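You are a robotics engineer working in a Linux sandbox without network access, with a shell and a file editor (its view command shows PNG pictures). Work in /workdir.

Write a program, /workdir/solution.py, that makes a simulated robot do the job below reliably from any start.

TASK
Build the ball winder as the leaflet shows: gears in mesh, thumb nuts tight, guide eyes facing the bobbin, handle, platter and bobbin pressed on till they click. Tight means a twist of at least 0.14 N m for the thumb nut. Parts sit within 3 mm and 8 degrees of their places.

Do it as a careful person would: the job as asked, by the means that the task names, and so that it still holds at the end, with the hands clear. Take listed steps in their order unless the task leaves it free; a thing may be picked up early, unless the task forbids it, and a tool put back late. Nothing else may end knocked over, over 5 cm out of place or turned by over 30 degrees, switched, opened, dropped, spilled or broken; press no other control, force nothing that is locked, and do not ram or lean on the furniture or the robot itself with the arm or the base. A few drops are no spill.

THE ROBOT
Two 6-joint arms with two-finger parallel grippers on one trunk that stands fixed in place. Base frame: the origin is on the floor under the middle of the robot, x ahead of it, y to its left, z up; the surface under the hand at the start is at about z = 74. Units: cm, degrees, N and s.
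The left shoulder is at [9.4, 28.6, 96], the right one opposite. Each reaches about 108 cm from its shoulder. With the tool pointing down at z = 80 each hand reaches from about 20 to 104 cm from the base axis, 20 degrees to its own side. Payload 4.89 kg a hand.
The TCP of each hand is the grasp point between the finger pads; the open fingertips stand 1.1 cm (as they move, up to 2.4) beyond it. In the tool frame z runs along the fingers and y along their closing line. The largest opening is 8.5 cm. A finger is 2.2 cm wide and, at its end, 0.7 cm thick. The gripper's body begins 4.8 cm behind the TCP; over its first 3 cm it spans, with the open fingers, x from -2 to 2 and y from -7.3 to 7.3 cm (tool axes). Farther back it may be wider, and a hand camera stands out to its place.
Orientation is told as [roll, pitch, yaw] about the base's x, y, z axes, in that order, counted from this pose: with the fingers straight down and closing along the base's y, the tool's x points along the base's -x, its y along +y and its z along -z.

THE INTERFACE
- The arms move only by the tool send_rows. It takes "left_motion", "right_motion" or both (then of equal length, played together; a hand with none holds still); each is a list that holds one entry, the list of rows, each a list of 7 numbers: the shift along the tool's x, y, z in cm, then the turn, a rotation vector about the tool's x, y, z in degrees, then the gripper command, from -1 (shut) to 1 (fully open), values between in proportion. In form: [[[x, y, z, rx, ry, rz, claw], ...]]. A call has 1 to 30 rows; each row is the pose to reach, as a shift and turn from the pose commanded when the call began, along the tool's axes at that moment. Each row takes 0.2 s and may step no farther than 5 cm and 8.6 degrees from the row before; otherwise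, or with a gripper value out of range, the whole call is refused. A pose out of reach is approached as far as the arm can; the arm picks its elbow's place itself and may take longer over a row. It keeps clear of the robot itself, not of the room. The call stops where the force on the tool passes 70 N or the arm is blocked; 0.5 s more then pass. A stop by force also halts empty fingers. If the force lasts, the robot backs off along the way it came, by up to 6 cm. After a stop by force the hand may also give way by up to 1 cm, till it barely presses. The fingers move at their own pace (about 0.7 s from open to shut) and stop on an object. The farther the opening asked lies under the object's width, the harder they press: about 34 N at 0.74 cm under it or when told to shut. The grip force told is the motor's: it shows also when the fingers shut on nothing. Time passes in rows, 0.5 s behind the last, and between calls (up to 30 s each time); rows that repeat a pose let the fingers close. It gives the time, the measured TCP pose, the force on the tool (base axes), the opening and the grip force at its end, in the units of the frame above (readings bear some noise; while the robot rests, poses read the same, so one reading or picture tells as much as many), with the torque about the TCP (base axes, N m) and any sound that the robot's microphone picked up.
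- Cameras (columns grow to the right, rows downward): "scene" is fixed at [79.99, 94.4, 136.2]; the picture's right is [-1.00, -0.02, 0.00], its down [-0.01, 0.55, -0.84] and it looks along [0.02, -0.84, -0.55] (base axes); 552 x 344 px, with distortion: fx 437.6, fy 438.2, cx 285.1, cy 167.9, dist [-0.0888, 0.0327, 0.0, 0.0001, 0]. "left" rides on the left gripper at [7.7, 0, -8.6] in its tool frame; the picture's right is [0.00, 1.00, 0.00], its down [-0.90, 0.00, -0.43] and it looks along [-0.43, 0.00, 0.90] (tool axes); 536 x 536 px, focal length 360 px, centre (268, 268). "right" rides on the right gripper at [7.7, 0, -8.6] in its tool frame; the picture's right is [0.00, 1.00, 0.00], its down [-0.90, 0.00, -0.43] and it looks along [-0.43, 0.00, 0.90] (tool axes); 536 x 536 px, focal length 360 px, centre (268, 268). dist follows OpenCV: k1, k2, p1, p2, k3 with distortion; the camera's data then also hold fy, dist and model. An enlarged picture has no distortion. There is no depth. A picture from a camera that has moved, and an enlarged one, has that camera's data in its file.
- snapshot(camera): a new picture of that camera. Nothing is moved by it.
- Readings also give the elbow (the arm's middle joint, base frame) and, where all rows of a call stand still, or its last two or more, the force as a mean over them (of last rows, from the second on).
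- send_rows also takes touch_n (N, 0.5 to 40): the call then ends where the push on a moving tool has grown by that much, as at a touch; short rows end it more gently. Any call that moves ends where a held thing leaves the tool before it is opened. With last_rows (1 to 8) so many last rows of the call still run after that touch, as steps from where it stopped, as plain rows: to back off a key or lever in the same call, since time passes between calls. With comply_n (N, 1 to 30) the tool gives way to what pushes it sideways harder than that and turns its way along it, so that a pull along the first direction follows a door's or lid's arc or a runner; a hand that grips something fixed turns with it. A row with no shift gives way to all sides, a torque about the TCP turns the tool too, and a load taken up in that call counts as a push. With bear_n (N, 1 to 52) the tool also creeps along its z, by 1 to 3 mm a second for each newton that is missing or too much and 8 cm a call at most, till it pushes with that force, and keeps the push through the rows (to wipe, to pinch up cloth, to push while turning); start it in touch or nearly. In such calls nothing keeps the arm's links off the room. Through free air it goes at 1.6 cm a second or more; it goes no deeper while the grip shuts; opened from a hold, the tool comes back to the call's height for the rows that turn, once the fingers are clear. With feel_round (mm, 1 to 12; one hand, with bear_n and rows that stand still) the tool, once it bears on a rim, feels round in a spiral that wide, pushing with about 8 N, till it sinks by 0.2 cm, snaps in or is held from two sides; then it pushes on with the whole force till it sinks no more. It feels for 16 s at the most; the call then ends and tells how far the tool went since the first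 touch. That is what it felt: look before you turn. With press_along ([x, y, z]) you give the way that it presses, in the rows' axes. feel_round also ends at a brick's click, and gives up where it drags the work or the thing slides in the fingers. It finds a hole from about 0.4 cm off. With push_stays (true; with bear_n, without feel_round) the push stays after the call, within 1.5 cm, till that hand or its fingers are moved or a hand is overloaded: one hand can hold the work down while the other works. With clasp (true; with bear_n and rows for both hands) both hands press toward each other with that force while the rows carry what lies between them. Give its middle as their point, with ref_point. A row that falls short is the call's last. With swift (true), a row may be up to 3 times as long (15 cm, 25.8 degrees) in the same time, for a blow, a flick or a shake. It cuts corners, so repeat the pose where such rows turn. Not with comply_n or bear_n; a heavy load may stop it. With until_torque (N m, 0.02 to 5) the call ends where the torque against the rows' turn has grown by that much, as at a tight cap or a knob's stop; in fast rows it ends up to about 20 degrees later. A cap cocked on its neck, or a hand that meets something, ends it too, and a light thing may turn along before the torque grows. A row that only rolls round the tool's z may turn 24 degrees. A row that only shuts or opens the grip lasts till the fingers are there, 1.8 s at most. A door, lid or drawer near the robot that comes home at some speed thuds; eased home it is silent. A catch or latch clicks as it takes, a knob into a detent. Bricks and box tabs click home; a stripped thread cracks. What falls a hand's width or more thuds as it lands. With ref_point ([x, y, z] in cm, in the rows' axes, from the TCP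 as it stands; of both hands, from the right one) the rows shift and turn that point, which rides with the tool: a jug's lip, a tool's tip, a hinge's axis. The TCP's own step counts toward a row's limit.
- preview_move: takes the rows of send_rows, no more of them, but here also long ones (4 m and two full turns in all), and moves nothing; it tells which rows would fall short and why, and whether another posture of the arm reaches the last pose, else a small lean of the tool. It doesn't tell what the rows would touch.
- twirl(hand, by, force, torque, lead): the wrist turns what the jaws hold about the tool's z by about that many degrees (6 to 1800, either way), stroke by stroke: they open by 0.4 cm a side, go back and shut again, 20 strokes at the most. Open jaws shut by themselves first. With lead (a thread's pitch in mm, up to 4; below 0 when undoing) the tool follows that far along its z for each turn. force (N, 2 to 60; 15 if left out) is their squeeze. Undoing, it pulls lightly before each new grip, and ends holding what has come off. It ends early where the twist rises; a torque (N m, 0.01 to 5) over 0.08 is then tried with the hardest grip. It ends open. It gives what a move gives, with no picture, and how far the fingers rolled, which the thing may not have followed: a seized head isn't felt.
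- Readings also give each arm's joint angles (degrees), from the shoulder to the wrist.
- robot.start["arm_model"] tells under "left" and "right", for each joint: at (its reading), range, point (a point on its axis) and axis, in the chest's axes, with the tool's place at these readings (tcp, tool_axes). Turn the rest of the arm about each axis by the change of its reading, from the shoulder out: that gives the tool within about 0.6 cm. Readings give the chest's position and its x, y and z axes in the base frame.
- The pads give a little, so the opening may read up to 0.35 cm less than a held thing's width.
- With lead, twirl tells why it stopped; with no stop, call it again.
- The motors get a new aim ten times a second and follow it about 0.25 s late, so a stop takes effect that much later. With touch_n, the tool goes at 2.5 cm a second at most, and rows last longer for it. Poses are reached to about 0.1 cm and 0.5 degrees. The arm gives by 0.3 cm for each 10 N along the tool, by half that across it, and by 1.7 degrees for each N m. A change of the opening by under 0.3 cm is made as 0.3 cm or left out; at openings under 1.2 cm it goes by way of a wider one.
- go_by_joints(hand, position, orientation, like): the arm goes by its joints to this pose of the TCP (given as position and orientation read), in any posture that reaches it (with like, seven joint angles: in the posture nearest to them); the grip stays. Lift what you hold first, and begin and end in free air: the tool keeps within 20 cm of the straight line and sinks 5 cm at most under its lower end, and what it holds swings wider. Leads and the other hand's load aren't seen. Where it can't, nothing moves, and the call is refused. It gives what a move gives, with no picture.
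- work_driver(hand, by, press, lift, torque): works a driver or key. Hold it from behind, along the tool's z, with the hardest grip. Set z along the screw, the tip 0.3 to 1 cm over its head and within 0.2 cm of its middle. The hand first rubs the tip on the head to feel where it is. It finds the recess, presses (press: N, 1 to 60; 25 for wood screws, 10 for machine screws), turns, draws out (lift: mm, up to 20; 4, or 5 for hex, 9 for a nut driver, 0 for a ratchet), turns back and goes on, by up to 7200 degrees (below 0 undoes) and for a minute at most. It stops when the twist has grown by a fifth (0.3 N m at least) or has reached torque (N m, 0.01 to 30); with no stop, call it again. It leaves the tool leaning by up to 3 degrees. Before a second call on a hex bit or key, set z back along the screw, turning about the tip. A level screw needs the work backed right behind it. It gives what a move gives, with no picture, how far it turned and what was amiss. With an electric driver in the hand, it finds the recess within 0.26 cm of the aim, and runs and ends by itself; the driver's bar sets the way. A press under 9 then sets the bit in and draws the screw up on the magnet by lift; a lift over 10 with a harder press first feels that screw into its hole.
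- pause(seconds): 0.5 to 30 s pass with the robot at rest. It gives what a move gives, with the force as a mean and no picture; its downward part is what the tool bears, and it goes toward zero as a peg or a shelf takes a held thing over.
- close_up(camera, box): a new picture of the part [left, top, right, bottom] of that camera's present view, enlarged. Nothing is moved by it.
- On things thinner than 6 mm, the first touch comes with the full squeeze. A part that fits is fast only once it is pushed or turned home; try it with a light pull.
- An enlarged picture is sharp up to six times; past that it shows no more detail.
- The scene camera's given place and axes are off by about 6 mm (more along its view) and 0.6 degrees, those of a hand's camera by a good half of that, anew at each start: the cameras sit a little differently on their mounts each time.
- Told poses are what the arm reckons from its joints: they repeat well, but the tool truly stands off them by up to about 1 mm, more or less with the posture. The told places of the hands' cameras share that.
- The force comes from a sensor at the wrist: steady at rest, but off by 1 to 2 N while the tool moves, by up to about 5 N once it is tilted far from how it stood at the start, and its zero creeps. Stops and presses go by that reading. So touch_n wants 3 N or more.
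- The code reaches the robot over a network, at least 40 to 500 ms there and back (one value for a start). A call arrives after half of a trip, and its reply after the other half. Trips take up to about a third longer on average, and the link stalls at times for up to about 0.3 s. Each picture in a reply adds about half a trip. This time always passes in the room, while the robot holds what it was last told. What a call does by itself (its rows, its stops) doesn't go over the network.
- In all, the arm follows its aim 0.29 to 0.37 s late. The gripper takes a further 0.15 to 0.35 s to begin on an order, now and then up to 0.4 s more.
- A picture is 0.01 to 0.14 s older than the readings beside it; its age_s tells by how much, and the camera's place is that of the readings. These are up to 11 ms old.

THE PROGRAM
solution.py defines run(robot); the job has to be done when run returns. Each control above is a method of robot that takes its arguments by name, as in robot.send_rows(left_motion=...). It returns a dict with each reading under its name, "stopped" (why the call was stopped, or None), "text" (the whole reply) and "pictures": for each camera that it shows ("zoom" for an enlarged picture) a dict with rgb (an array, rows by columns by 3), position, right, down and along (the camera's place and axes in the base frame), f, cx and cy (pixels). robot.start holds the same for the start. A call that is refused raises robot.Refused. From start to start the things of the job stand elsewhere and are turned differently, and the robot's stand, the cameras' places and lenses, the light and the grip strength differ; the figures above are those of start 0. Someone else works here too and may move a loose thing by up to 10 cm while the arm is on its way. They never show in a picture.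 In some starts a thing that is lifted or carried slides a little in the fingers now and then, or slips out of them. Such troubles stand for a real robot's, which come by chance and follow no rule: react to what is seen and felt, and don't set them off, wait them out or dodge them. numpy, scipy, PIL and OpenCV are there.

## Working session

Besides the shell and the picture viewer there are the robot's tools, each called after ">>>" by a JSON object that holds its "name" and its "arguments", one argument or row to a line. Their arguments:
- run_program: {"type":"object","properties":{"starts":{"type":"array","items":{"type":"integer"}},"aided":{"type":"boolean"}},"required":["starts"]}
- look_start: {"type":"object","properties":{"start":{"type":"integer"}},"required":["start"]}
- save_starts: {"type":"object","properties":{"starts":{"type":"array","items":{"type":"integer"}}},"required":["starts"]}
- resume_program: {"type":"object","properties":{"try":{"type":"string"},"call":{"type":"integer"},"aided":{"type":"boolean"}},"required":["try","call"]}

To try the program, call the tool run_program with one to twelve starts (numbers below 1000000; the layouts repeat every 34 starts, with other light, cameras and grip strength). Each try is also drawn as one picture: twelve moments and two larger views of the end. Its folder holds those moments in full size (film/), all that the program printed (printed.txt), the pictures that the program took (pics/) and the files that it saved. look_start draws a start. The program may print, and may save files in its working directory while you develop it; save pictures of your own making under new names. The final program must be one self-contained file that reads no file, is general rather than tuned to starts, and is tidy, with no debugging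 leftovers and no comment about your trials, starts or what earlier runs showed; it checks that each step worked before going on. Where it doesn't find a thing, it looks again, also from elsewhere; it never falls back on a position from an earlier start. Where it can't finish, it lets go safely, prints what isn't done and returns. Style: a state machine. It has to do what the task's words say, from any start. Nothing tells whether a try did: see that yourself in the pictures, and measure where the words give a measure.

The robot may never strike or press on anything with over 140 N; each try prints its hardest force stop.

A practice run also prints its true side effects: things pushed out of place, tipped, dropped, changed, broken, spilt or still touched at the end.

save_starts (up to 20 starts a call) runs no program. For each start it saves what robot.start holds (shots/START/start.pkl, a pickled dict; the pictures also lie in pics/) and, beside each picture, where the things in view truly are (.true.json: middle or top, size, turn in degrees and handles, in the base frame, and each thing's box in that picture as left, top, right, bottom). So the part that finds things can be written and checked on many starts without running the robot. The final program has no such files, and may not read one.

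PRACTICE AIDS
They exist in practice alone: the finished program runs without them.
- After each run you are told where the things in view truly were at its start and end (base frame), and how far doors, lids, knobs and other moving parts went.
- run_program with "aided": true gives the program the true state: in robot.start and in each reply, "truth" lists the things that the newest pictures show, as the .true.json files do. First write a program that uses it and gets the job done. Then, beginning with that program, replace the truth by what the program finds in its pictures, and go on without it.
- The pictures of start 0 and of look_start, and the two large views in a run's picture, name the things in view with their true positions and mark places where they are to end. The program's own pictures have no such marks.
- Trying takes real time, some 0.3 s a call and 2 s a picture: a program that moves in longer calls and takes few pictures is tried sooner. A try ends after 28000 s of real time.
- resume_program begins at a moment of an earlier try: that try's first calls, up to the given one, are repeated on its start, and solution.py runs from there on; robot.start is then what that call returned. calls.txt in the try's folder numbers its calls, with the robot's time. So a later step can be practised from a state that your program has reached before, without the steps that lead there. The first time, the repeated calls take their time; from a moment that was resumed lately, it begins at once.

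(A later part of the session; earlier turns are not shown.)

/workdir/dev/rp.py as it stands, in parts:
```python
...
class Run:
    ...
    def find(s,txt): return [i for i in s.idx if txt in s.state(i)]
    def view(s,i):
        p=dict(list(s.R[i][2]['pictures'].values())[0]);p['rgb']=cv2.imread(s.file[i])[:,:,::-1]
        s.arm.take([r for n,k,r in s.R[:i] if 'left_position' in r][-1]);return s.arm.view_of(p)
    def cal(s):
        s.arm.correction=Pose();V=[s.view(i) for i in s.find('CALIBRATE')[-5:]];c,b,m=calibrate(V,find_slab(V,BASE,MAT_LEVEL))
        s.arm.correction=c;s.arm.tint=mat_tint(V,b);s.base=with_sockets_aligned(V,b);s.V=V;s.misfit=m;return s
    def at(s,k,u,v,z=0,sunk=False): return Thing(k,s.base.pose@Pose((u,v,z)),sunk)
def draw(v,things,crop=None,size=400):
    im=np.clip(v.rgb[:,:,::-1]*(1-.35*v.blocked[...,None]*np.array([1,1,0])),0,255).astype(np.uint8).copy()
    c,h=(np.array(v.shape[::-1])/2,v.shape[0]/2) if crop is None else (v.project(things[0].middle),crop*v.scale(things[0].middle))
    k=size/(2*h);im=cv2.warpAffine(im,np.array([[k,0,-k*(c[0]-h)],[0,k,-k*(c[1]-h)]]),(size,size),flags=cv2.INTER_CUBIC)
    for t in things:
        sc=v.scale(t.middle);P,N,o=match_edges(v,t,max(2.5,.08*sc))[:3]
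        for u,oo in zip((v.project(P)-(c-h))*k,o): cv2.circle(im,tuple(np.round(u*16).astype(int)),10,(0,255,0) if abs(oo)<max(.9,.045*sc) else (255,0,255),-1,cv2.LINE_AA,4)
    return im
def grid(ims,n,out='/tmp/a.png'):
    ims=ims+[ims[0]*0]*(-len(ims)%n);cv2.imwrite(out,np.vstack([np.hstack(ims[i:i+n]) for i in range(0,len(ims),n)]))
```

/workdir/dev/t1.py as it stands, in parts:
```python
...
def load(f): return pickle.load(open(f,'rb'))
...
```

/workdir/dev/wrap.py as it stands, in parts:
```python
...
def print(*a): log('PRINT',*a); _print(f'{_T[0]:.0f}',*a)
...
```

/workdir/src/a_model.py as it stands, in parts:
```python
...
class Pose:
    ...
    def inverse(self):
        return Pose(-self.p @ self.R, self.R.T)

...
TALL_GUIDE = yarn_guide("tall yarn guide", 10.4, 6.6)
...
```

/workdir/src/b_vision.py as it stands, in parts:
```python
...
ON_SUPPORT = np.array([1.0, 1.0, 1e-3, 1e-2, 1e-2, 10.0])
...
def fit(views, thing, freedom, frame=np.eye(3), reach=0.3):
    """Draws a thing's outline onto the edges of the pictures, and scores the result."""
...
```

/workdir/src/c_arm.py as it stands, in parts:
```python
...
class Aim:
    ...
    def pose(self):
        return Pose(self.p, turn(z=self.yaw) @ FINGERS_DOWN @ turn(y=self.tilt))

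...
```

```bash
cd /workdir && cat src/f_build.py; cat dev/wrap.py dev/build.sh dev/ed.py dev/rp.py
```

```text
# --------------------------------------------------------------------------------------------
# The job
# --------------------------------------------------------------------------------------------

State = enum.Enum("State", "FIND_BASE CALIBRATE SEARCH APPROACH GRASP CARRY INSERT SCREW PRESS "
                           "RELEASE INSPECT SET_DOWN RECOVER LET_GO WITHDRAW DONE")

SETBACKS_PER_STEP = 12
TOUCH = 4.0             # N
NUT_TORQUE = 0.2        # N m
NUT_PITCH = 1.25        # mm


class Builder:
    """The state machine. Each state is a method that returns the next state."""

    def __init__(self, robot):
        self.robot = robot
        self.arms = [Arm(robot, side) for side in ("left", "right")]
        self.arm = self.bench = self.planner = self.scout = None
        self.todo = list(STEPS)
        self.setbacks = self.sweeps = 0
        self.part = None        # the loose part that the hand is going for
        self.goal = None        # the aim at which it is taken or put down
        self.last_seen = None   # where a part was lost

    def run(self):
        state = State.FIND_BASE
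        while state is not State.DONE:
            try:
                state = getattr(self, state.name.lower())()
            except (Trouble, self.robot.Refused) as trouble:
                state = self.after_setback(state, trouble)
        for step in self.todo:
            print(f"Not done: the {step.kind.name} on {step.where}.")
        if not self.todo:
            print("The ball winder is built.")

    def after_setback(self, state, trouble):
        print(f"{state.name} ({self.kind.name if self.todo else 'at the end'}): {trouble}")
        self.setbacks += 1
        if state in (State.LET_GO, State.WITHDRAW):
            return State(state.value + 1)
        if self.setbacks > SETBACKS_PER_STEP:
            return State.LET_GO if self.arm else State.DONE
        return State.FIND_BASE if state in (State.FIND_BASE, State.CALIBRATE) else State.RECOVER

    @property
    def kind(self):
        return self.todo[0].kind

    @property
    def seat(self):
        return self.bench.seat(self.todo[0])

    @property
    def above_seat(self):
        return self.arm.measured.p[2] - self.goal.p[2]

    def find_base(self):
        """Finds the base roughly, chooses the arm that reaches best and parks the other."""
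        if self.setbacks:
            views = [View(self.robot.snapshot(camera="scene")["pictures"]["scene"])]
            for arm, swing in itertools.product(self.arms, (-35, 35)):
                arm.move(Aim(arm.home.p + (2.0 * self.setbacks, 0, 0), swing, -20))
                views.append(arm.look())
        else:
            views = [View(self.robot.start["pictures"]["scene"])]
            views += [arm.first_view for arm in self.arms]
        base = find_slab(views, BASE, MAT_LEVEL)
        if base is None:
            raise Trouble("the base is not in sight")
        ends = base.pose(box((-40, 40), [0], [0]))
        self.arm, idle = sorted(self.arms, key=lambda arm: norm(ends - arm.root).max())
        idle.move(idle.home)
        self.bench = Bench(base)
        self.planner = Planner(self.arm, self.bench)
        self.scout = Scout(self.planner)
        return State.CALIBRATE

    def calibrate(self):
        self.scout.calibrate()
        return State.SEARCH

    def search(self):
        """Surveys the mat; a part that does not stand on it is sought wherever its colour shows."""
        bench, kind = self.bench, self.kind
        self.sweeps += 1
        views = self.scout.survey(self.sweeps - 1)
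        near = bench.site.p if self.last_seen is None else self.last_seen
        places = [place for view in views
                  for place in self.scout.places_of(kind, view, bench.level + 1.5)]
        tried = []
        for place in sorted(places, key=lambda place: norm(place - near)):
            if bench.lying(kind) or len(tried) == 4:
                break
            if all(norm(place - other) > 3.0 for other in tried):
                tried.append(place)
                if thing := self.scout.study(kind, place):
                    bench.loose.append(thing)
        if not bench.lying(kind):
            raise Trouble("it is not in sight")
        self.sweeps = 0
        return State.APPROACH

    def follow_part(self, leeway):
        """Looks at the part again and shifts the goal with it."""
        before = self.part
        self.part = track(self.arm.look(), before, 2.0)
        self.bench.loose.remove(before)
        self.last_seen = before.middle
        if not self.part.sure:
            raise Trouble("it is no longer where it was")
        self.bench.loose.append(self.part)
        round_on_top = not before.kind.tenon and not 6 < before.pose.lean < 174
        swing = 0.0 if round_on_top else (self.part.pose @ before.pose.inverse()).heading
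        if norm(self.part.middle - before.middle) > leeway or abs(swing) > 8:
            raise Trouble("it has been moved")
        self.goal = Aim.bringing(self.goal.pose.inverse()(before.middle), self.part.middle,
                                 self.goal.yaw + swing, self.goal.tilt)

    def approach(self):
        """Brings the open fingers round a part of the kind that comes next."""
        arm, kind = self.arm, self.kind
        if not self.bench.lying(kind):
            return State.SEARCH
        self.part = min(self.bench.lying(kind), key=lambda thing: norm(thing.middle - self.seat.p))
        self.goal = self.planner.pick_for(self.part, self.seat)
        top = self.part.pose(np.vstack(kind.solid))[:, 2].max()
        self.planner.travel(self.goal.at_height(top + 6.0), kind.width + OPEN_BY)
        self.follow_part(1.0)
        arm.opening = kind.width + OPEN_BY
        arm.move(self.goal.at_height(top + 4.0))
        if arm.feel_to(self.goal, 1.5 * TOUCH, 0.5) and self.above_seat > 0.3:
            self.bench.loose.remove(self.part)
            raise Trouble("the fingers met something on their way down")
        return State.GRASP

    def grasp(self):
        arm, kind = self.arm, self.kind
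        self.follow_part(0.6)
        if norm(self.goal.p - arm.measured.p) > 0.1:
            arm.move(self.goal.at_height(max(self.goal.p[2], arm.aim.p[2])))
        if abs(arm.grip(SHUT) - kind.width) > 0.4:
            arm.grip(kind.width + OPEN_BY)
            raise Trouble("the fingers did not shut on it")
        pose = arm.measured.inverse() @ self.part.pose
        arm.held = Thing(kind, Pose(pose.p * (1, 0, 1), pose.R))
        self.bench.loose.remove(self.part)
        return State.CARRY

    def carry(self):
        """Brings the part over its seat, and checks the base and the grip there."""
        arm, kind, planner = self.arm, self.kind, self.planner
        self.goal = planner.best(planner.seatings(arm.held, self.seat), kind, arm.aim.yaw)[1]
        if self.goal is None:
            return State.SET_DOWN
        planner.travel(self.goal.shifted(UP * (kind.entry + 1.5)))
        if self.scout.base_in(self.scout.look())[1] > 0.5:
            raise Trouble("the base is not where it was")
        held = self.scout.held_part()
        if held is None:
            return State.SET_DOWN
        arm.held, self.goal = held, placing(held, self.seat, self.goal.yaw)
        if abs(self.goal.tilt - arm.aim.tilt) > 5 or not planner.reaches(self.goal):
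            raise Trouble("it has turned in the fingers")
        return State.INSERT

    def turns(self, *swings):
        """The aims that spin the held part about its own axis through some angles."""
        start, foot = self.arm.aim, self.arm.held.pose.p
        yaws = [np.linspace(a, b, 2 + int(abs(b - a) / 6))[1:]
                for a, b in itertools.pairwise((0, *swings))]
        aims = [Aim.bringing(foot, start.pose(foot), start.yaw + yaw, start.tilt)
                for yaw in np.concatenate(yaws)]
        return [start, *itertools.takewhile(self.planner.reaches, aims)]

    def insert(self):
        """Lowers the part by feel; where it catches, feels for the hole or rocks it into mesh."""
        arm, kind = self.arm, self.kind
        arm.heard.clear()
        arm.move(self.goal.shifted(UP * (kind.entry + 0.5)))
        if not arm.feel_to(self.goal.shifted(-0.7 * UP), TOUCH):
            raise Trouble("it did not meet its seat")
        for _ in range(3):
            if self.above_seat < kind.proud:
                break
            if self.above_seat > kind.entry - 0.6:
                arm.press(2 * TOUCH, 1.0, feel_round=5)
            else:
                rock = 200 / kind.teeth if kind.teeth else 3.0
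                arm.send(self.turns(0, 0, rock, rock, -rock, -rock, 0, 0), **arm.pressing(2 * TOUCH))
        if self.above_seat >= kind.proud:
            raise Trouble("it does not go down to its seat")
        return State.SCREW if kind is NUT else State.PRESS

    def screw(self):
        """Starts the nut on its thread, then runs it down until the twist is reached."""
        arm = self.arm
        arm.send(self.turns(-90), **arm.pressing(TOUCH))
        arm.held = None
        arm.grip(NUT.width + RELEASE_BY)
        self.last_seen = self.seat.p
        for _ in range(5):
            arm.move(picking(Thing(NUT, self.seat.shifted(0.25 * UP)), arm.aim.yaw, 0.0))
            stopped = arm.twirl(by=1800, force=20, torque=NUT_TORQUE, lead=NUT_PITCH)["stopped"]
            if stopped and "torque" in stopped:
                return State.RELEASE
        raise Trouble("it does not come tight")

    def press(self):
        """Pushes the part home; one that has to click is pushed until it is heard."""
        arm, kind = self.arm, self.kind
        if not kind.clicks:
            arm.press(10.0 if kind.tenon else TOUCH, 1.0)
        for force in (26.0, 36.0, 46.0) if kind.clicks else ():
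            arm.press(force, 2.4)
            if arm.heard:
                break
        else:
            if kind.clicks:
                raise Trouble("it does not click")
        return State.RELEASE

    def release(self):
        arm, bench = self.arm, self.bench
        arm.held = None
        arm.grip(self.kind.width + RELEASE_BY)
        bench.built[self.todo[0]] = bench.base.pose.inverse() @ self.seat
        return State.INSPECT

    def inspect(self):
        """Checks in a picture that the part sits on its seat."""
        bench, step = self.bench, self.todo[0]
        self.scout.overlook()
        seat = bench.base.pose @ bench.built.pop(step)
        expected = Thing(step.kind, seat, True)
        view = self.arm.look_closely(expected)
        found = with_details([view], fit([view], expected, ON_AXLE))
        if found.edges < 0.5 or not sits_at(found, seat):
            self.last_seen = expected.middle
            found = self.scout.study(step.kind, expected.middle)
            if found is None or not sits_at(found, seat):
                bench.loose += [found] if found else []
                raise Trouble("it is not on its seat")
        bench.built[step] = bench.base.pose.inverse() @ seat
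        self.todo.pop(0)
        self.setbacks, self.last_seen = 0, None
        return State.APPROACH if self.todo else State.WITHDRAW

    def put_aside(self):
        """Sets the held part down on a free place of the mat, as upright as the grip allows."""
        arm, planner, held = self.arm, self.planner, self.arm.held
        spots = planner.spots(held.kind, arm.aim.p, None)
        goal = planner.best(planner.settings(held, spots), held.kind, arm.aim.yaw)[1]
        if goal is None:
            raise Trouble("there is no place to set it down")
        planner.travel(goal.shifted(2.5 * UP))
        arm.feel_to(goal.shifted(-1.0 * UP), TOUCH)
        arm.held = None
        arm.grip(held.kind.width + OPEN_BY)
        self.bench.loose.append(held.at(goal.pose @ held.pose))

    def set_down(self):
        self.put_aside()
        raise Trouble("it was set down for a better grip")

    def recover(self):
        """Gets clear, looks over the winder, and takes up the step again."""
        arm = self.arm
        if arm.held and arm.reading("gripper_width") < 0.6:
            self.last_seen, arm.held = arm.aim.p, None
        if self.todo[0] in self.bench.built:
            return State.INSPECT
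        self.scout.overlook()
        return State.CARRY if arm.held else State.APPROACH

    def let_go(self):
        if self.arm.held:
            self.put_aside()
        return State.WITHDRAW

    def withdraw(self):
        self.planner.travel(self.arm.home)
        return State.DONE


def sits_at(thing, seat):
    """Whether a part is within the allowed distance and angle of its seat."""
    off = seat.inverse() @ thing.pose
    askew = abs(wrap(off.heading, 180)) if thing.kind.tenon else 0.0
    return norm(off(thing.kind.middle) - thing.kind.middle) < 0.3 and max(off.lean, askew) < 8


def run(robot):
    Builder(robot).run()

# ---- dev wrapper ----
import pickle, time, traceback
np.set_printoptions(precision=2, suppress=True, linewidth=200)
_LOG=[];_REC=[];_T=[0.0];_print=print
def log(*a): _LOG.append(f'{_T[0]:6.1f} '+' '.join(str(x) for x in a))
def print(*a): log('PRINT',*a); _print(f'{_T[0]:.0f}',*a)
class _Proxy:
    def __init__(s,r): s._r=r; s.start=r.start; s.Refused=r.Refused; s._keep('start',{},r.start)
    def _keep(s,n,k,r):
        q=dict(r); q['pictures']={c:{a:b for a,b in p.items() if a!='rgb'} for c,p in r.get('pictures',{}).items()}; _REC.append((n,k,q)); _T[0]=r.get('t',_T[0])
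    def __getattr__(s,n):
        def f(**k):
            r=getattr(s._r,n)(**k); s._keep(n,k,r)
            ex=[l[:130] for l in r['text'].split('\n') if l.startswith(('stopped','heard','fingers','felt')) or (n in('send_rows','twirl') and not l.startswith(('left','right','chest','t:','strokes','truth')))]
            if ex or 'bear_n' in k: log('     #%d'%(len(_REC)-1),n,{a:b for a,b in k.items() if 'motion' not in a and a not in('press_along','hand')},r.get('left_position'),'F',r.get('left_wrist_force'),'w',r.get('left_gripper_width'),[e.replace('(left hand): the force on the tool changed by as much as was asked','TOUCH').split('; the commanded')[0] for e in ex])
            return r
        return f
_B=[None]
def _th(t):
    if t is None: return 'None'
    q=_B[0].bench.site.inverse()@t.pose
    return f'{t.kind.name} {q.p} h{q.heading:.1f} l{q.lean:.1f} e{t.edges:.2f} f{t.fill:.2f}'
def _aim(a): return 'None' if a is None else f'{a.p} y{a.yaw:.1f} t{a.tilt:.1f}'
def _held(h): return 'None' if h is None else f'{h.pose.p} slant {slant(h):.1f} spin {h.pose.heading:.1f}'
def _after(cls,name,fn):
    old=getattr(cls,name)
    def new(s,*a,**k):
        r=old(s,*a,**k); fn(s,r,*a); return r
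    setattr(cls,name,new)
def _state(name):
    old=getattr(Builder,name)
    def new(s):
        _B[0]=s; log(f'#{len(_REC)-1}',name.upper(),s.kind.name if s.todo else '');return old(s)
    setattr(Builder,name,new)
for _s in State:
    if _s is not State.DONE: _state(_s.name.lower())
_FITS=[];_fit=fit
def fit(*a,**k):
    r=_fit(*a,**k);_FITS.append(r);del _FITS[:-60];return r
_cal=calibrate
def calibrate(v,b):
    r=_cal(v,b);log('   cal',r[0].p,Rotation.from_matrix(r[0].R).as_rotvec(degrees=True),r[1].pose.p,round(r[1].pose.heading,2),'misfit %.2f'%r[2],np.array([judged([x],r[1]).edges for x in v]));return r
_sits=sits_at
def sits_at(t,seat):
    r=_sits(t,seat);log('   sits',r,_th(t),(seat.inverse()@t.pose).p);return r
_after(Scout,'survey',lambda s,r,*a:[log('   tint',s.arm.tint)]+[log('   seen',_th(t)) for t in [s.bench.mat,s.bench.block]+s.bench.loose])
_after(Scout,'base_in',lambda s,r,*a:log('   base',_th(r[0]),'shift %.2f'%r[1]))
_after(Scout,'overlook',lambda s,r:log('   gears',[round(p.heading,1).item() for k,p in s.bench.built.items() if k.kind.teeth]))
_any=fit_anyhow
def fit_anyhow(*a):
    r=_any(*a);log('   anyhow',_th(r));return r
_hp=Scout.held_part
def _held_part(s):
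    _FITS.clear();h=s.arm.held;r=_hp(s);log('   held',_held(h),'->',_held(r),'e%.2f/%.2f'%(_FITS[0].edges,max(f.edges for f in _FITS)));return r
Scout.held_part=_held_part
_fp=Builder.follow_part
def _follow(s,l):
    try: _fp(s,l)
    finally: log('   follow',_th(s.part),'goal',_aim(s.goal))
Builder.follow_part=_follow
_after(Arm,'feel_to',lambda s,r,*a:log('   felt',r,'off goal',s.measured.p-_B[0].goal.p,_aim(s.aim)))
_after(Arm,'press',lambda s,r,*a:log('   pressed',s.measured.p-_B[0].goal.p))
def _hook(): pass
def run(robot):
    t0=time.process_time()
    try: _hook(); Builder(_Proxy(robot)).run()
    except Exception: print(traceback.format_exc()[-1500:])
    finally:
        open('log.txt','w').write('\n'.join(_LOG)+'\n'); pickle.dump(_REC,open('rec.pkl','wb')); _print('cpu %.0f'%(time.process_time()-t0))
#!/bin/sh
# build.sh [final | dev [extra.py]]
cd /workdir; cat src/[a-f]_*.py > solution.py
[ "$1" = final ] || cat dev/wrap.py $2 >> solution.py
python3 -c "import ast;ast.parse(open('/workdir/solution.py').read())" && wc -l solution.py
class Ed:
    def __init__(s,f): s.f=f'/workdir/src/{f}.py'
    def __enter__(s): s.t=open(s.f).read(); return s
    def __call__(s,a,b):
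        assert s.t.count(a)==1,(a,s.t.count(a)); s.t=s.t.replace(a,b)
    def span(s,a,b,new):
        assert s.t.count(a)==1,(a,s.t.count(a)); i=s.t.index(a); j=s.t.index(b,i+1) if b else len(s.t); s.t=s.t[:i]+new+s.t[j:]
    def __exit__(s,e,*a):
        if e is None: open(s.f,'w').write(s.t)
import pickle,time,sys,json,glob,re,os
exec(''.join(open(f).read() for f in sorted(glob.glob('/workdir/src/[a-f]_*.py'))))
np.set_printoptions(precision=2,suppress=True,linewidth=190)
KN={k.name:k for k in(COLLAR,PINION,IDLER,CRANK,NUT,PLATTER,HANDLE,BOBBIN,TALL_GUIDE,SHORT_GUIDE,BASE,BLOCK)}
class Run:
    def __init__(s,d):
        s.d=d=glob.glob(f'/workdir/runs/{d}')[0];s.R=pickle.load(open(d+'/rec.pkl','rb'));s.log=open(d+'/log.txt').read().split('\n')
        fs=sorted((f for f in glob.glob(d+'/pics/*.png') if '/000_' not in f),key=lambda f:int(os.path.basename(f).split('_')[0]))
        s.idx=[i for i,(n,k,r) in enumerate(s.R) if i and r['pictures']];s.file=dict(zip(s.idx,fs[-len(s.idx):]))
        s.start=s.R[0][2]
        for c,p in s.start['pictures'].items(): p['rgb']=cv2.imread(f'{d}/pics/000_{c}.png')[:,:,::-1]
        s.arm=Arm(s,'left');s.cache={}
    def state(s,i): return [l for l in s.log if re.match(r' *[\d.]+ #\d+ [A-Z]',l) and int(l.split('#')[1].split()[0])<i][-1].split(None,2)[2]
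    def find(s,txt): return [i for i in s.idx if txt in s.state(i)]
    def view(s,i):
        p=dict(list(s.R[i][2]['pictures'].values())[0]);p['rgb']=cv2.imread(s.file[i])[:,:,::-1]
        s.arm.take([r for n,k,r in s.R[:i] if 'left_position' in r][-1]);return s.arm.view_of(p)
    def cal(s):
        s.arm.correction=Pose();V=[s.view(i) for i in s.find('CALIBRATE')[-5:]];c,b,m=calibrate(V,find_slab(V,BASE,MAT_LEVEL))
        s.arm.correction=c;s.arm.tint=mat_tint(V,b);s.base=with_sockets_aligned(V,b);s.V=V;s.misfit=m;return s
    def at(s,k,u,v,z=0,sunk=False): return Thing(k,s.base.pose@Pose((u,v,z)),sunk)
def draw(v,things,crop=None,size=400):
    im=np.clip(v.rgb[:,:,::-1]*(1-.35*v.blocked[...,None]*np.array([1,1,0])),0,255).astype(np.uint8).copy()
    c,h=(np.array(v.shape[::-1])/2,v.shape[0]/2) if crop is None else (v.project(things[0].middle),crop*v.scale(things[0].middle))
    k=size/(2*h);im=cv2.warpAffine(im,np.array([[k,0,-k*(c[0]-h)],[0,k,-k*(c[1]-h)]]),(size,size),flags=cv2.INTER_CUBIC)
    for t in things:
        sc=v.scale(t.middle);P,N,o=match_edges(v,t,max(2.5,.08*sc))[:3]
        for u,oo in zip((v.project(P)-(c-h))*k,o): cv2.circle(im,tuple(np.round(u*16).astype(int)),10,(0,255,0) if abs(oo)<max(.9,.045*sc) else (255,0,255),-1,cv2.LINE_AA,4)
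    return im
def grid(ims,n,out='/tmp/a.png'):
    ims=ims+[ims[0]*0]*(-len(ims)%n);cv2.imwrite(out,np.vstack([np.hstack(ims[i:i+n]) for i in range(0,len(ims),n)]))
```

```bash
cd /workdir && ls runs && ls runs/009_start5 && cat runs/009_start5/log.txt | cut -c1-220 | tail -120
```

```text
002_start1
004_start0
005_start0
006_start0
007_start0
008_start0
008_start10
008_start11
008_start3
008_start5
008_start7
009_start0
009_start11
009_start3
009_start5
calls.txt
film
film.png
log.txt
pics
printed.txt
rec.pkl
solution.py
 655.5 #225 GRASP bobbin platter
 655.5    follow bobbin platter [ 24.   -11.43   0.  ] h134.9 l0.0 e0.72 f0.84 goal [55.76 -0.85 77.7 ] y-25.3 t0.0
 657.3 #227 CARRY bobbin platter
 661.5    base winder base [ 0.02 -0.03  0.  ] h0.1 l0.0 e1.00 f0.97 shift 0.06
 661.5    held [-0.01 -0.    3.11] slant -0.1 spin 155.1 -> [0.05 0.   2.96] slant 0.7 spin 155.1 e0.87/0.87
 661.5 #231 INSERT bobbin platter
 664.9      #233 send_rows {'touch_n': 4.0} [77.86, 4.83, 85.64] F [-0.4, -0.2, 0.5] w 2.61 ['stopped in row 7 TOUCH']
 664.9    felt True off goal [-0.01 -0.03  0.28] [77.86  4.83 85.64] y-30.3 t0.5
 664.9 #233 PRESS bobbin platter
 668.0      #234 send_rows {'bear_n': 26.0} [77.9, 4.79, 85.45] F [-6.7, 2.6, 25.4] w 2.57 ['heard: snap']
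 668.0    pressed [ 0.03 -0.07  0.09]
 668.0 #234 RELEASE bobbin platter
 670.3 #235 INSPECT bobbin platter
 671.6 PRINT INSPECT (bobbin platter): the arm fell short of its goal (None)
 671.6 #236 RECOVER bobbin platter
 671.6 #236 INSPECT bobbin platter
 674.2    base winder base [-0.01 -0.06 -0.  ] h0.1 l0.0 e1.00 f0.98 shift 0.09
 674.2    gears [2.8, 9.8, 0.4]
 674.2    sits True bobbin platter [ 4.31 -0.07  7.88] h-0.2 l0.2 e0.93 f0.92 [ 0.01 -0.07  0.08]
 674.2 #240 APPROACH crank handle
 678.4    follow crank handle [-38.03   3.09  -0.  ] h135.5 l0.0 e0.99 f0.89 goal [108.93  32.6   79.93] y-5.3 t-35.0
 682.3    felt False off goal [-0.03 -0.02  0.08] [108.93  32.6   79.93] y-5.3 t-35.0
 682.3 #244 GRASP crank handle
 682.3    follow crank handle [-38.06   3.11  -0.  ] h134.6 l0.0 e1.00 f0.79 goal [108.97  32.6   79.93] y-5.3 t-35.0
 685.2 #247 CARRY crank handle
 690.7    base winder base [0.01 0.   0.  ] h0.2 l0.0 e1.00 f0.90 shift 0.06
 690.7    held [2.22 0.   5.04] slant -35.1 spin 174.5 -> [2.27 0.   4.99] slant -35.8 spin 174.4 e1.00/1.00
 690.7 #252 INSERT crank handle
 694.7      #254 send_rows {'touch_n': 4.0} [87.71, 15.81, 84.66] F [0.3, -2.1, 0.4] w 1.76 ['stopped in row 11 TOUCH']
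 694.7    felt True off goal [-0.02 -0.03  0.09] [87.71 15.81 84.66] y-0.5 t-35.7
 694.7 #254 PRESS crank handle
 697.8      #255 send_rows {'bear_n': 26.0} [87.81, 15.79, 84.39] F [-1.0, -1.7, 26.2] w 1.76 ['heard: snap']
 697.8    pressed [ 0.08 -0.05 -0.18]
 697.8 #255 RELEASE crank handle
 700.1 #256 INSPECT crank handle
 701.4 PRINT INSPECT (crank handle): the arm fell short of its goal (None)
 701.4 #257 RECOVER crank handle
 701.4 #257 INSPECT crank handle
 704.9    base winder base [-0.   -0.02  0.  ] h0.1 l0.0 e1.00 f0.96 shift 0.05
 704.9    gears [2.8, 9.8, 0.4]
 704.9    sits True crank handle [-11.13   0.07   4.57] h1.5 l0.2 e1.00 f0.83 [ 0.1   0.09 -0.03]
 704.9 #261 APPROACH winder bobbin
 709.1    follow winder bobbin [ 34.99 -10.96  -0.  ] h126.5 l0.0 e0.99 f0.96 goal [48.28 -8.92 81.23] y-45.3 t0.0
 713.6    felt False off goal [0.02 0.01 0.  ] [48.28 -8.92 81.23] y-45.3 t0.0
 713.6 #265 GRASP winder bobbin
 713.6    follow winder bobbin [ 34.98 -10.92   0.  ] h126.3 l0.0 e0.93 f0.95 goal [48.32 -8.94 81.23] y-45.3 t0.0
 715.6 #267 CARRY winder bobbin
 720.6    base winder base [-0.02 -0.03 -0.  ] h0.1 l0.0 e1.00 f0.97 shift 0.06
 720.6    held [-0.05 -0.    6.65] slant 0.1 spin 143.6 -> [-0.01  0.    6.6 ] slant -0.5 spin 143.6 e1.00/1.00
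 720.6 #271 INSERT winder bobbin
 725.3      #273 send_rows {'touch_n': 4.0} [77.76, 4.91, 89.69] F [0.6, -0.3, 0.5] w 3.43 ['stopped in row 14 TOUCH']
 725.3    felt True off goal [ 0.01 -0.04  0.39] [77.76  4.91 89.69] y-45.3 t-0.6
 725.3 #273 PRESS winder bobbin
 728.4      #274 send_rows {'bear_n': 26.0} [77.87, 4.78, 89.52] F [-0.7, -0.3, 24.9] w 3.47 ['heard: snap']
 728.4    pressed [ 0.12 -0.17  0.22]
 728.4 #274 RELEASE winder bobbin
 730.7 #275 INSPECT winder bobbin
 732.2 PRINT INSPECT (winder bobbin): the arm fell short of its goal (None)
 732.2 #276 RECOVER winder bobbin
 732.2 #276 INSPECT winder bobbin
 735.5    base winder base [-0.   -0.03 -0.  ] h0.1 l0.0 e1.00 f0.97 shift 0.07
 735.5    gears [2.8, 9.8, 0.4]
 735.5    sits True winder bobbin [ 4.3  -0.02  8.38] h4.6 l0.2 e1.00 f0.96 [ 0.   -0.02  0.28]
 735.5 #280 APPROACH tall yarn guide
 741.4    follow tall yarn guide [32.46  3.02  0.4 ] h178.4 l0.0 e0.70 f0.71 goal [ 59.92 -17.07  84.05] y43.1 t0.0
 746.5    felt False off goal [ 0.03 -0.02 -0.07] [ 59.92 -17.07  84.05] y43.1 t0.0
 746.5 #285 GRASP tall yarn guide
 746.5    follow tall yarn guide [32.87  2.99  0.4 ] h-179.9 l0.0 e0.56 f0.82 goal [ 59.92 -17.07  84.05] y43.1 t0.0
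 746.5 PRINT GRASP (tall yarn guide): it is no longer where it was
 746.5 #286 RECOVER tall yarn guide
 752.0    base winder base [ 0.02 -0.03 -0.  ] h0.1 l0.0 e1.00 f0.96 shift 0.07
 752.0    gears [2.8, 9.8, 0.4]
 752.0 #289 APPROACH tall yarn guide
 752.0 #289 SEARCH tall yarn guide
 762.6    tint [0.99 1.   1.01]
 762.6    seen project board [-0.02 -3.01  0.  ] h179.2 l0.0 e0.39 f0.00
 762.6    seen guide block [28.47  2.66  0.  ] h177.3 l0.0 e0.00 f0.81
 762.6    seen tall yarn guide [32.48  2.93  0.4 ] h-179.0 l0.0 e0.80 f0.70
 762.6    seen short yarn guide [25.49  2.94  0.4 ] h176.9 l0.0 e0.79 f0.59
 762.6 #297 APPROACH tall yarn guide
 770.4    follow tall yarn guide [32.48  2.98  0.4 ] h-179.1 l0.0 e0.74 f0.70 goal [ 59.88 -17.05  84.05] y45.7 t0.0
 775.5    felt False off goal [ 0.02  0.04 -0.03] [ 59.88 -17.05  84.05] y45.7 t0.0
 775.5 #302 GRASP tall yarn guide
 775.5    follow tall yarn guide [32.95  2.99  0.4 ] h-178.9 l0.0 e0.60 f0.79 goal [ 59.88 -17.05  84.05] y45.7 t0.0
 775.5 PRINT GRASP (tall yarn guide): it is no longer where it was
 775.5 #303 RECOVER tall yarn guide
 781.0    base winder base [ 0.02 -0.03 -0.  ] h0.1 l0.0 e1.00 f0.96 shift 0.07
 781.0    gears [2.8, 9.8, 0.4]
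 781.0 #306 APPROACH tall yarn guide
 781.0 #306 SEARCH tall yarn guide
 791.7    tint [0.99 1.   1.01]
 791.7    seen project board [-0.02 -3.01  0.  ] h179.2 l0.0 e0.39 f0.00
 791.7    seen guide block [28.47  2.66  0.  ] h177.3 l0.0 e0.00 f0.81
 791.7    seen tall yarn guide [32.5   2.97  0.4 ] h-178.7 l0.0 e0.85 f0.71
 791.7    seen short yarn guide [25.51  2.96  0.4 ] h175.9 l0.0 e0.75 f0.59
 791.7 #314 APPROACH tall yarn guide
 799.6    follow tall yarn guide [32.5   3.02  0.4 ] h-178.7 l0.0 e0.73 f0.72 goal [ 59.89 -17.09  84.05] y46.0 t0.0
 804.7    felt False off goal [ 0.06 -0.04  0.02] [ 59.89 -17.09  84.05] y46.0 t0.0
 804.7 #319 GRASP tall yarn guide
 804.7    follow tall yarn guide [32.92  3.01  0.4 ] h-179.1 l0.0 e0.65 f0.80 goal [ 59.59 -17.38  84.05] y45.7 t0.0
 807.6 #322 CARRY tall yarn guide
 812.9    base winder base [-0.02 -0.02  0.  ] h0.1 l0.0 e1.00 f0.95 shift 0.06
 812.9 PRINT Traceback (most recent call last):
  File "solution.py", line 1737, in run
    try: _hook(); Builder(_Proxy(robot)).run()
                  ~~~~~~~~~~~~~~~~~~~~~~~~~~^^
  File "solution.py", line 1405, in run
    state = getattr(self, state.name.lower())()
  File "solution.py", line 1704, in new
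    _B[0]=s; log(f'#{len(_REC)-1}',name.upper(),s.kind.name if s.todo else '');return old(s)
                                                                                      ~~~^^^
  File "solution.py", line 1535, in carry
    held = self.scout.held_part()
  File "solution.py", line 1725, in _held_part
    _FITS.clear();h=s.arm.held;r=_hp(s);log('   held',_held(h),'->',_held(r),'e%.2f/%.2f'%(_FITS[0].edges,max(f.edges for f in _FITS)));return r
                                 ~~~^^^
  File "solution.py", line 1365, in held_part
    slides = box((0, -0.5, 0.5), [0], (0, -0.6, -1.2), [0], (0, -12, 12, -26, 26), [0])
TypeError: box() takes 3 positional arguments but 6 were given
```

View /workdir/start0/pics/000_scene.png

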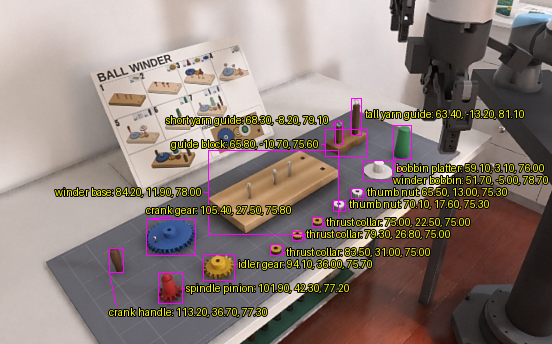

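```bash
cd /workdir && cat > /tmp/t.py <<'E'
exec(open('/workdir/dev/rp.py').read())
r=Run('009_start5').cal()
ims=[]
for i in r.find('APPROACH tall')[:1]+r.find('GRASP tall')[:1]:
    v=r.view(i);t=fit([v],r.at(TALL_GUIDE,32.5,3,0.4,True),ON_SUPPORT);print(i,r.base.pose.inverse()(t.pose.p),t.edges,t.fill);ims.append(draw(v,[t],None,500))
for i in r.find('CARRY tall'):
    v=r.view(i);ims.append(draw(v,[],None,500))
r=Run('009_start3').cal()
for i in r.find('CARRY crank'):
    v=r.view(i);ims.append(draw(v,[],None,500))
grid(ims,3)
E
python3 /tmp/t.py
```

```text
283 [32.46  3.    0.4 ] 0.6923076923076923 0.70746577
286 [32.49  3.    0.4 ] 0.8425531914893617 0.7550978
```

View /tmp/a.png

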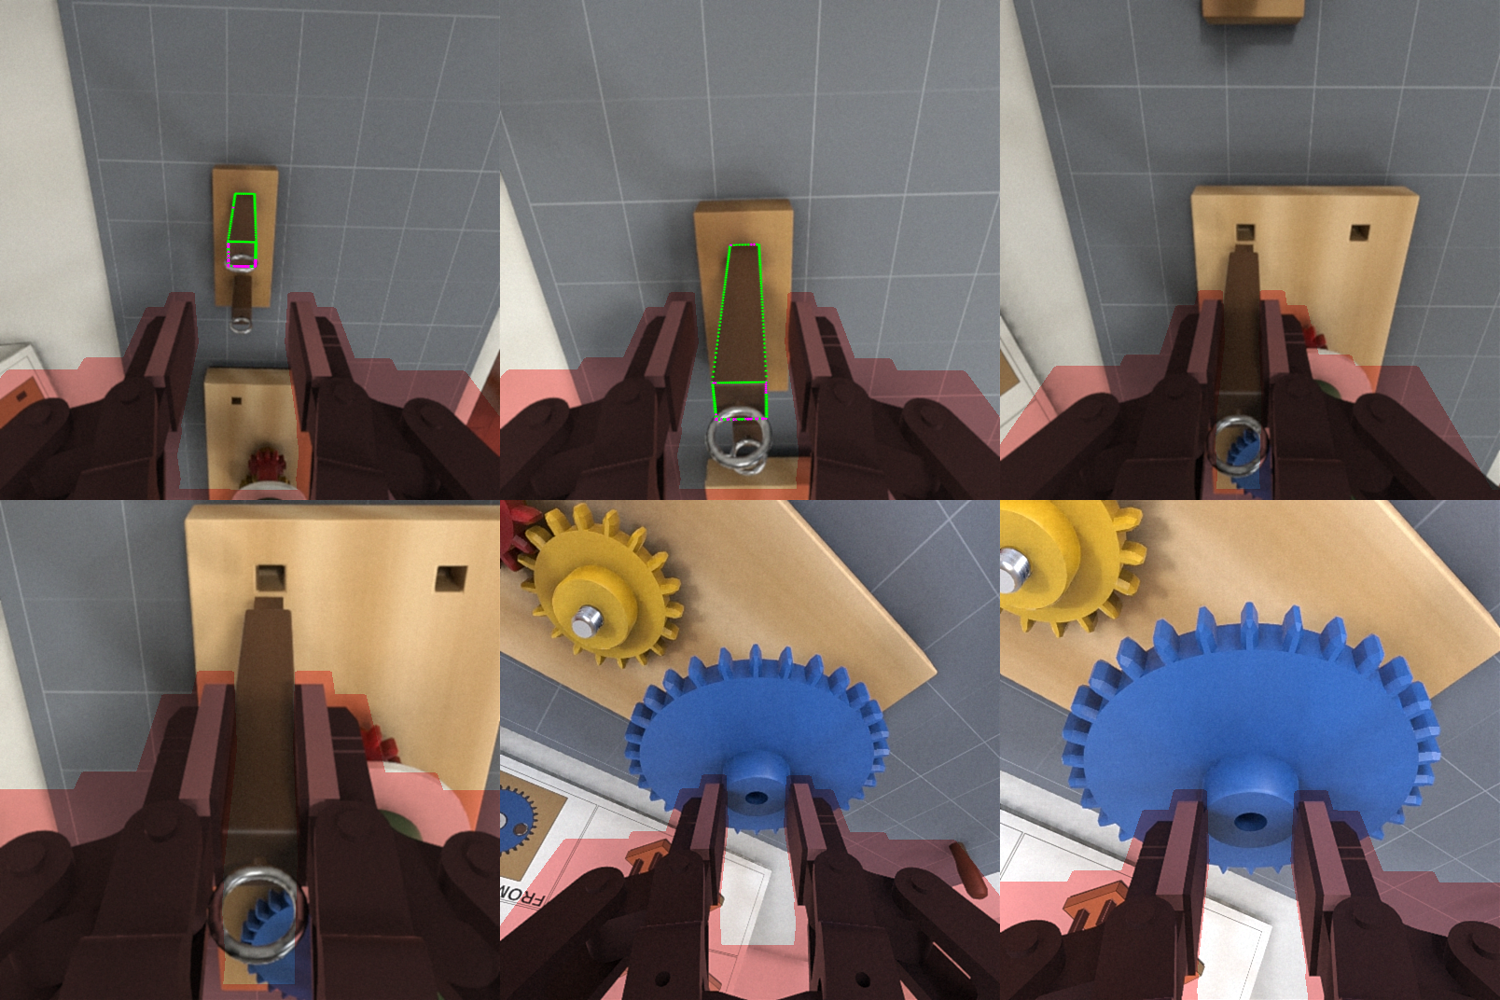

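```bash
cd /workdir && cat > /tmp/t.py <<'E'
import pickle
R=pickle.load(open('/workdir/runs/009_start5/rec.pkl','rb'))
for i in [233,234,235,236,237,254,255,256,257,273,274,275,276]:
    n,k,r=R[i]
    rows=k.get('left_motion',[[]])[0]
    print(i,n,{a:b for a,b in k.items() if 'motion' not in a},len(rows),[round(x,2) for x in rows[-1]],r['t'],r['left_position'],r['left_wrist_force'],r['left_gripper_width'],r['stopped'])
print(R[233][2]['text'][:500]);print(R[234][2]['text'][:300])
print([k for k in R[234][2]])
for i,(n,k,r) in enumerate(R):
    if n=='twirl': print(i,R[i-1][2]['left_position'],r['left_position'],r['left_wrist_force'],r['stopped'],[l for l in r['text'].split('\n') if not l.startswith(('left','right','chest'))])
E
python3 /tmp/t.py
```

```text
233 send_rows {'touch_n': 4.0} 10 [-0.03, 0.01, 2.19, 0.0, 0.06, -0.01, -1.0] 664.9 [77.86, 4.83, 85.64] [-0.4, -0.2, 0.5] 2.61 stopped in row 7 (left hand): the force on the tool changed by as much as was asked; the commanded pose now lies on the row's line, as far along as the tool got
234 send_rows {'bear_n': 26.0, 'press_along': [-0.008726535498373936, -4.336808689942018e-19, 0.9999619230641713]} 12 [0.0, 0.0, 0.0, 0.0, 0.0, 0.0, -1.0] 668.0 [77.9, 4.79, 85.45] [-6.7, 2.6, 25.4] 2.57 None
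235 send_rows {} 2 [0.0, 0.0, 0.0, 0.0, 0.0, 0.0, -0.15] 670.3 [77.89, 4.8, 85.47] [-0.4, -0.4, -0.2] 3.63 None
236 send_rows {} 3 [0.01, -0.0, -3.08, -0.0, 0.0, 0.0, -0.15] 671.6 [77.91, 4.84, 87.12] [0.7, 0.6, -0.3] 3.63 None
237 send_rows {} 2 [0.02, -0.01, -1.4, -0.3, 0.0, -0.0, -0.15] 672.8 [77.91, 4.85, 88.56] [0.4, 0.0, -0.5] 3.63 None
254 send_rows {'touch_n': 4.0} 12 [1.51, -0.01, 2.12, -0.08, -0.01, -0.03, -1.0] 694.7 [87.71, 15.81, 84.66] [0.3, -2.1, 0.4] 1.76 stopped in row 11 (left hand): the force on the tool changed by as much as was asked; the commanded pose now lies on the row's line, as far along as the tool got
255 send_rows {'bear_n': 26.0, 'press_along': [0.5835412113561178, 0.004252039974897148, 0.812072395051751]} 12 [0.0, 0.0, 0.0, 0.0, 0.0, 0.0, -1.0] 697.8 [87.81, 15.79, 84.39] [-1.0, -1.7, 26.2] 1.76 None
256 send_rows {} 2 [0.0, 0.0, 0.0, 0.0, 0.0, 0.0, -0.34] 700.1 [87.82, 15.79, 84.44] [0.3, -1.3, -0.3] 2.81 None
257 send_rows {} 3 [-2.17, -0.01, -2.87, -0.13, 0.03, 0.07, -0.34] 701.4 [87.79, 15.88, 86.3] [0.6, -1.4, -0.5] 2.81 None
273 send_rows {'touch_n': 4.0} 17 [0.04, 0.0, 3.81, 0.03, 0.04, -0.01, -1.0] 725.3 [77.76, 4.91, 89.69] [0.6, -0.3, 0.5] 3.43 stopped in row 14 (left hand): the force on the tool changed by as much as was asked; the commanded pose now lies on the row's line, as far along as the tool got
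274 send_rows {'bear_n': 26.0, 'press_along': [0.01047178411624579, -4.336808689942018e-19, 0.999945169365512]} 12 [0.0, 0.0, 0.0, 0.0, 0.0, 0.0, -1.0] 728.4 [77.87, 4.78, 89.52] [-0.7, -0.3, 24.9] 3.47 None
275 send_rows {} 2 [0.0, 0.0, 0.0, 0.0, 0.0, 0.0, 0.06] 730.7 [77.9, 4.8, 89.54] [0.6, -0.7, -0.6] 4.52 None
276 send_rows {} 4 [-0.08, -0.01, -4.5, -0.03, -0.06, -0.0, 0.06] 732.2 [77.76, 4.84, 92.62] [0.5, -0.4, -0.2] 4.52 None
t: 664.9
left_position: [77.86, 4.83, 85.64]
left_orientation: [0.0, 0.5, -30.3]
left_wrist_force: [-0.4, -0.2, 0.5]
left_wrist_torque: [0.07, -0.04, 0.0]
left_gripper_width: 2.61
left_grasp_force: 44.5
left_joint angles: [17.8, 50.9, 0.0, 58.3, 108.7, 90.1, -12.5]
left_elbow: [37.2, 31.21, 122.79]
right_position: [42.01, -47.99, 107.98]
right_orientation: [0.1, 0.1, -0.1]
right_wrist_force: [1.3, 0.7, -1.0]
right_wrist_torque: [-0.07, 0.17, -0.03]
right_gripper_width: 8.5
right_grasp_force: 0.0
t: 668.0
left_position: [77.9, 4.79, 85.45]
left_orientation: [0.1, 0.3, -30.3]
left_wrist_force: [-6.7, 2.6, 25.4]
left_mean force: [-5.45, 2.08, 21.74]
left_wrist_torque: [0.14, 0.17, -0.01]
left_gripper_width: 2.57
left_grasp_force: 45.2
left_joint angles: [17.8, 51.1, 0.0, 58.3, 109.1, 90.1, -12
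['stopped', 'text', 't', 'left_position', 'left_orientation', 'left_wrist_force', 'left_mean force', 'left_wrist_torque', 'left_gripper_width', 'left_grasp_force', 'left_joint angles', 'left_elbow', 'right_position', 'right_orientation', 'right_wrist_force', 'right_mean force', 'right_wrist_torque', 'right_gripper_width', 'right_grasp_force', 'right_joint angles', 'right_elbow', "left joints allow a turn about the tool's z of", 'chest position', 'chest axes', 'heard', 'pictures']
185 [86.49, 13.51, 83.23] [86.34, 13.43, 82.88] [-0.1, -0.5, -0.3] None ['t: 344.7', 'fingers rolled: 960.0', 'strokes: 6']
187 [86.43, 13.45, 83.54] [86.38, 13.46, 83.21] [-0.1, -0.3, 0.4] None ['t: 409.8', 'fingers rolled: 900.0', 'strokes: 6']
189 [86.37, 13.43, 83.47] [86.34, 13.42, 83.42] [0.4, -0.2, 0.0] the twist at the wrist rose to the torque asked for ['t: 446.8', 'fingers rolled: 206.0', 'strokes: 4', 'stopped: the twist at the wrist rose to the torque asked for']
212 [81.1, 8.19, 83.34] [80.91, 8.06, 82.98] [0.0, 0.1, -0.4] None ['t: 540.7', 'fingers rolled: 980.0', 'strokes: 6']
214 [81.01, 8.09, 83.45] [81.0, 8.08, 83.14] [0.4, -0.2, -0.1] None ['t: 606.3', 'fingers rolled: 900.0', 'strokes: 6']
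216 [81.11, 8.1, 83.45] [80.99, 8.1, 83.44] [0.6, -0.8, 0.0] the twist at the wrist rose to the torque asked for ['t: 642.6', 'fingers rolled: 181.0', 'strokes: 4', 'stopped: the twist at the wrist rose to the torque asked for']
```

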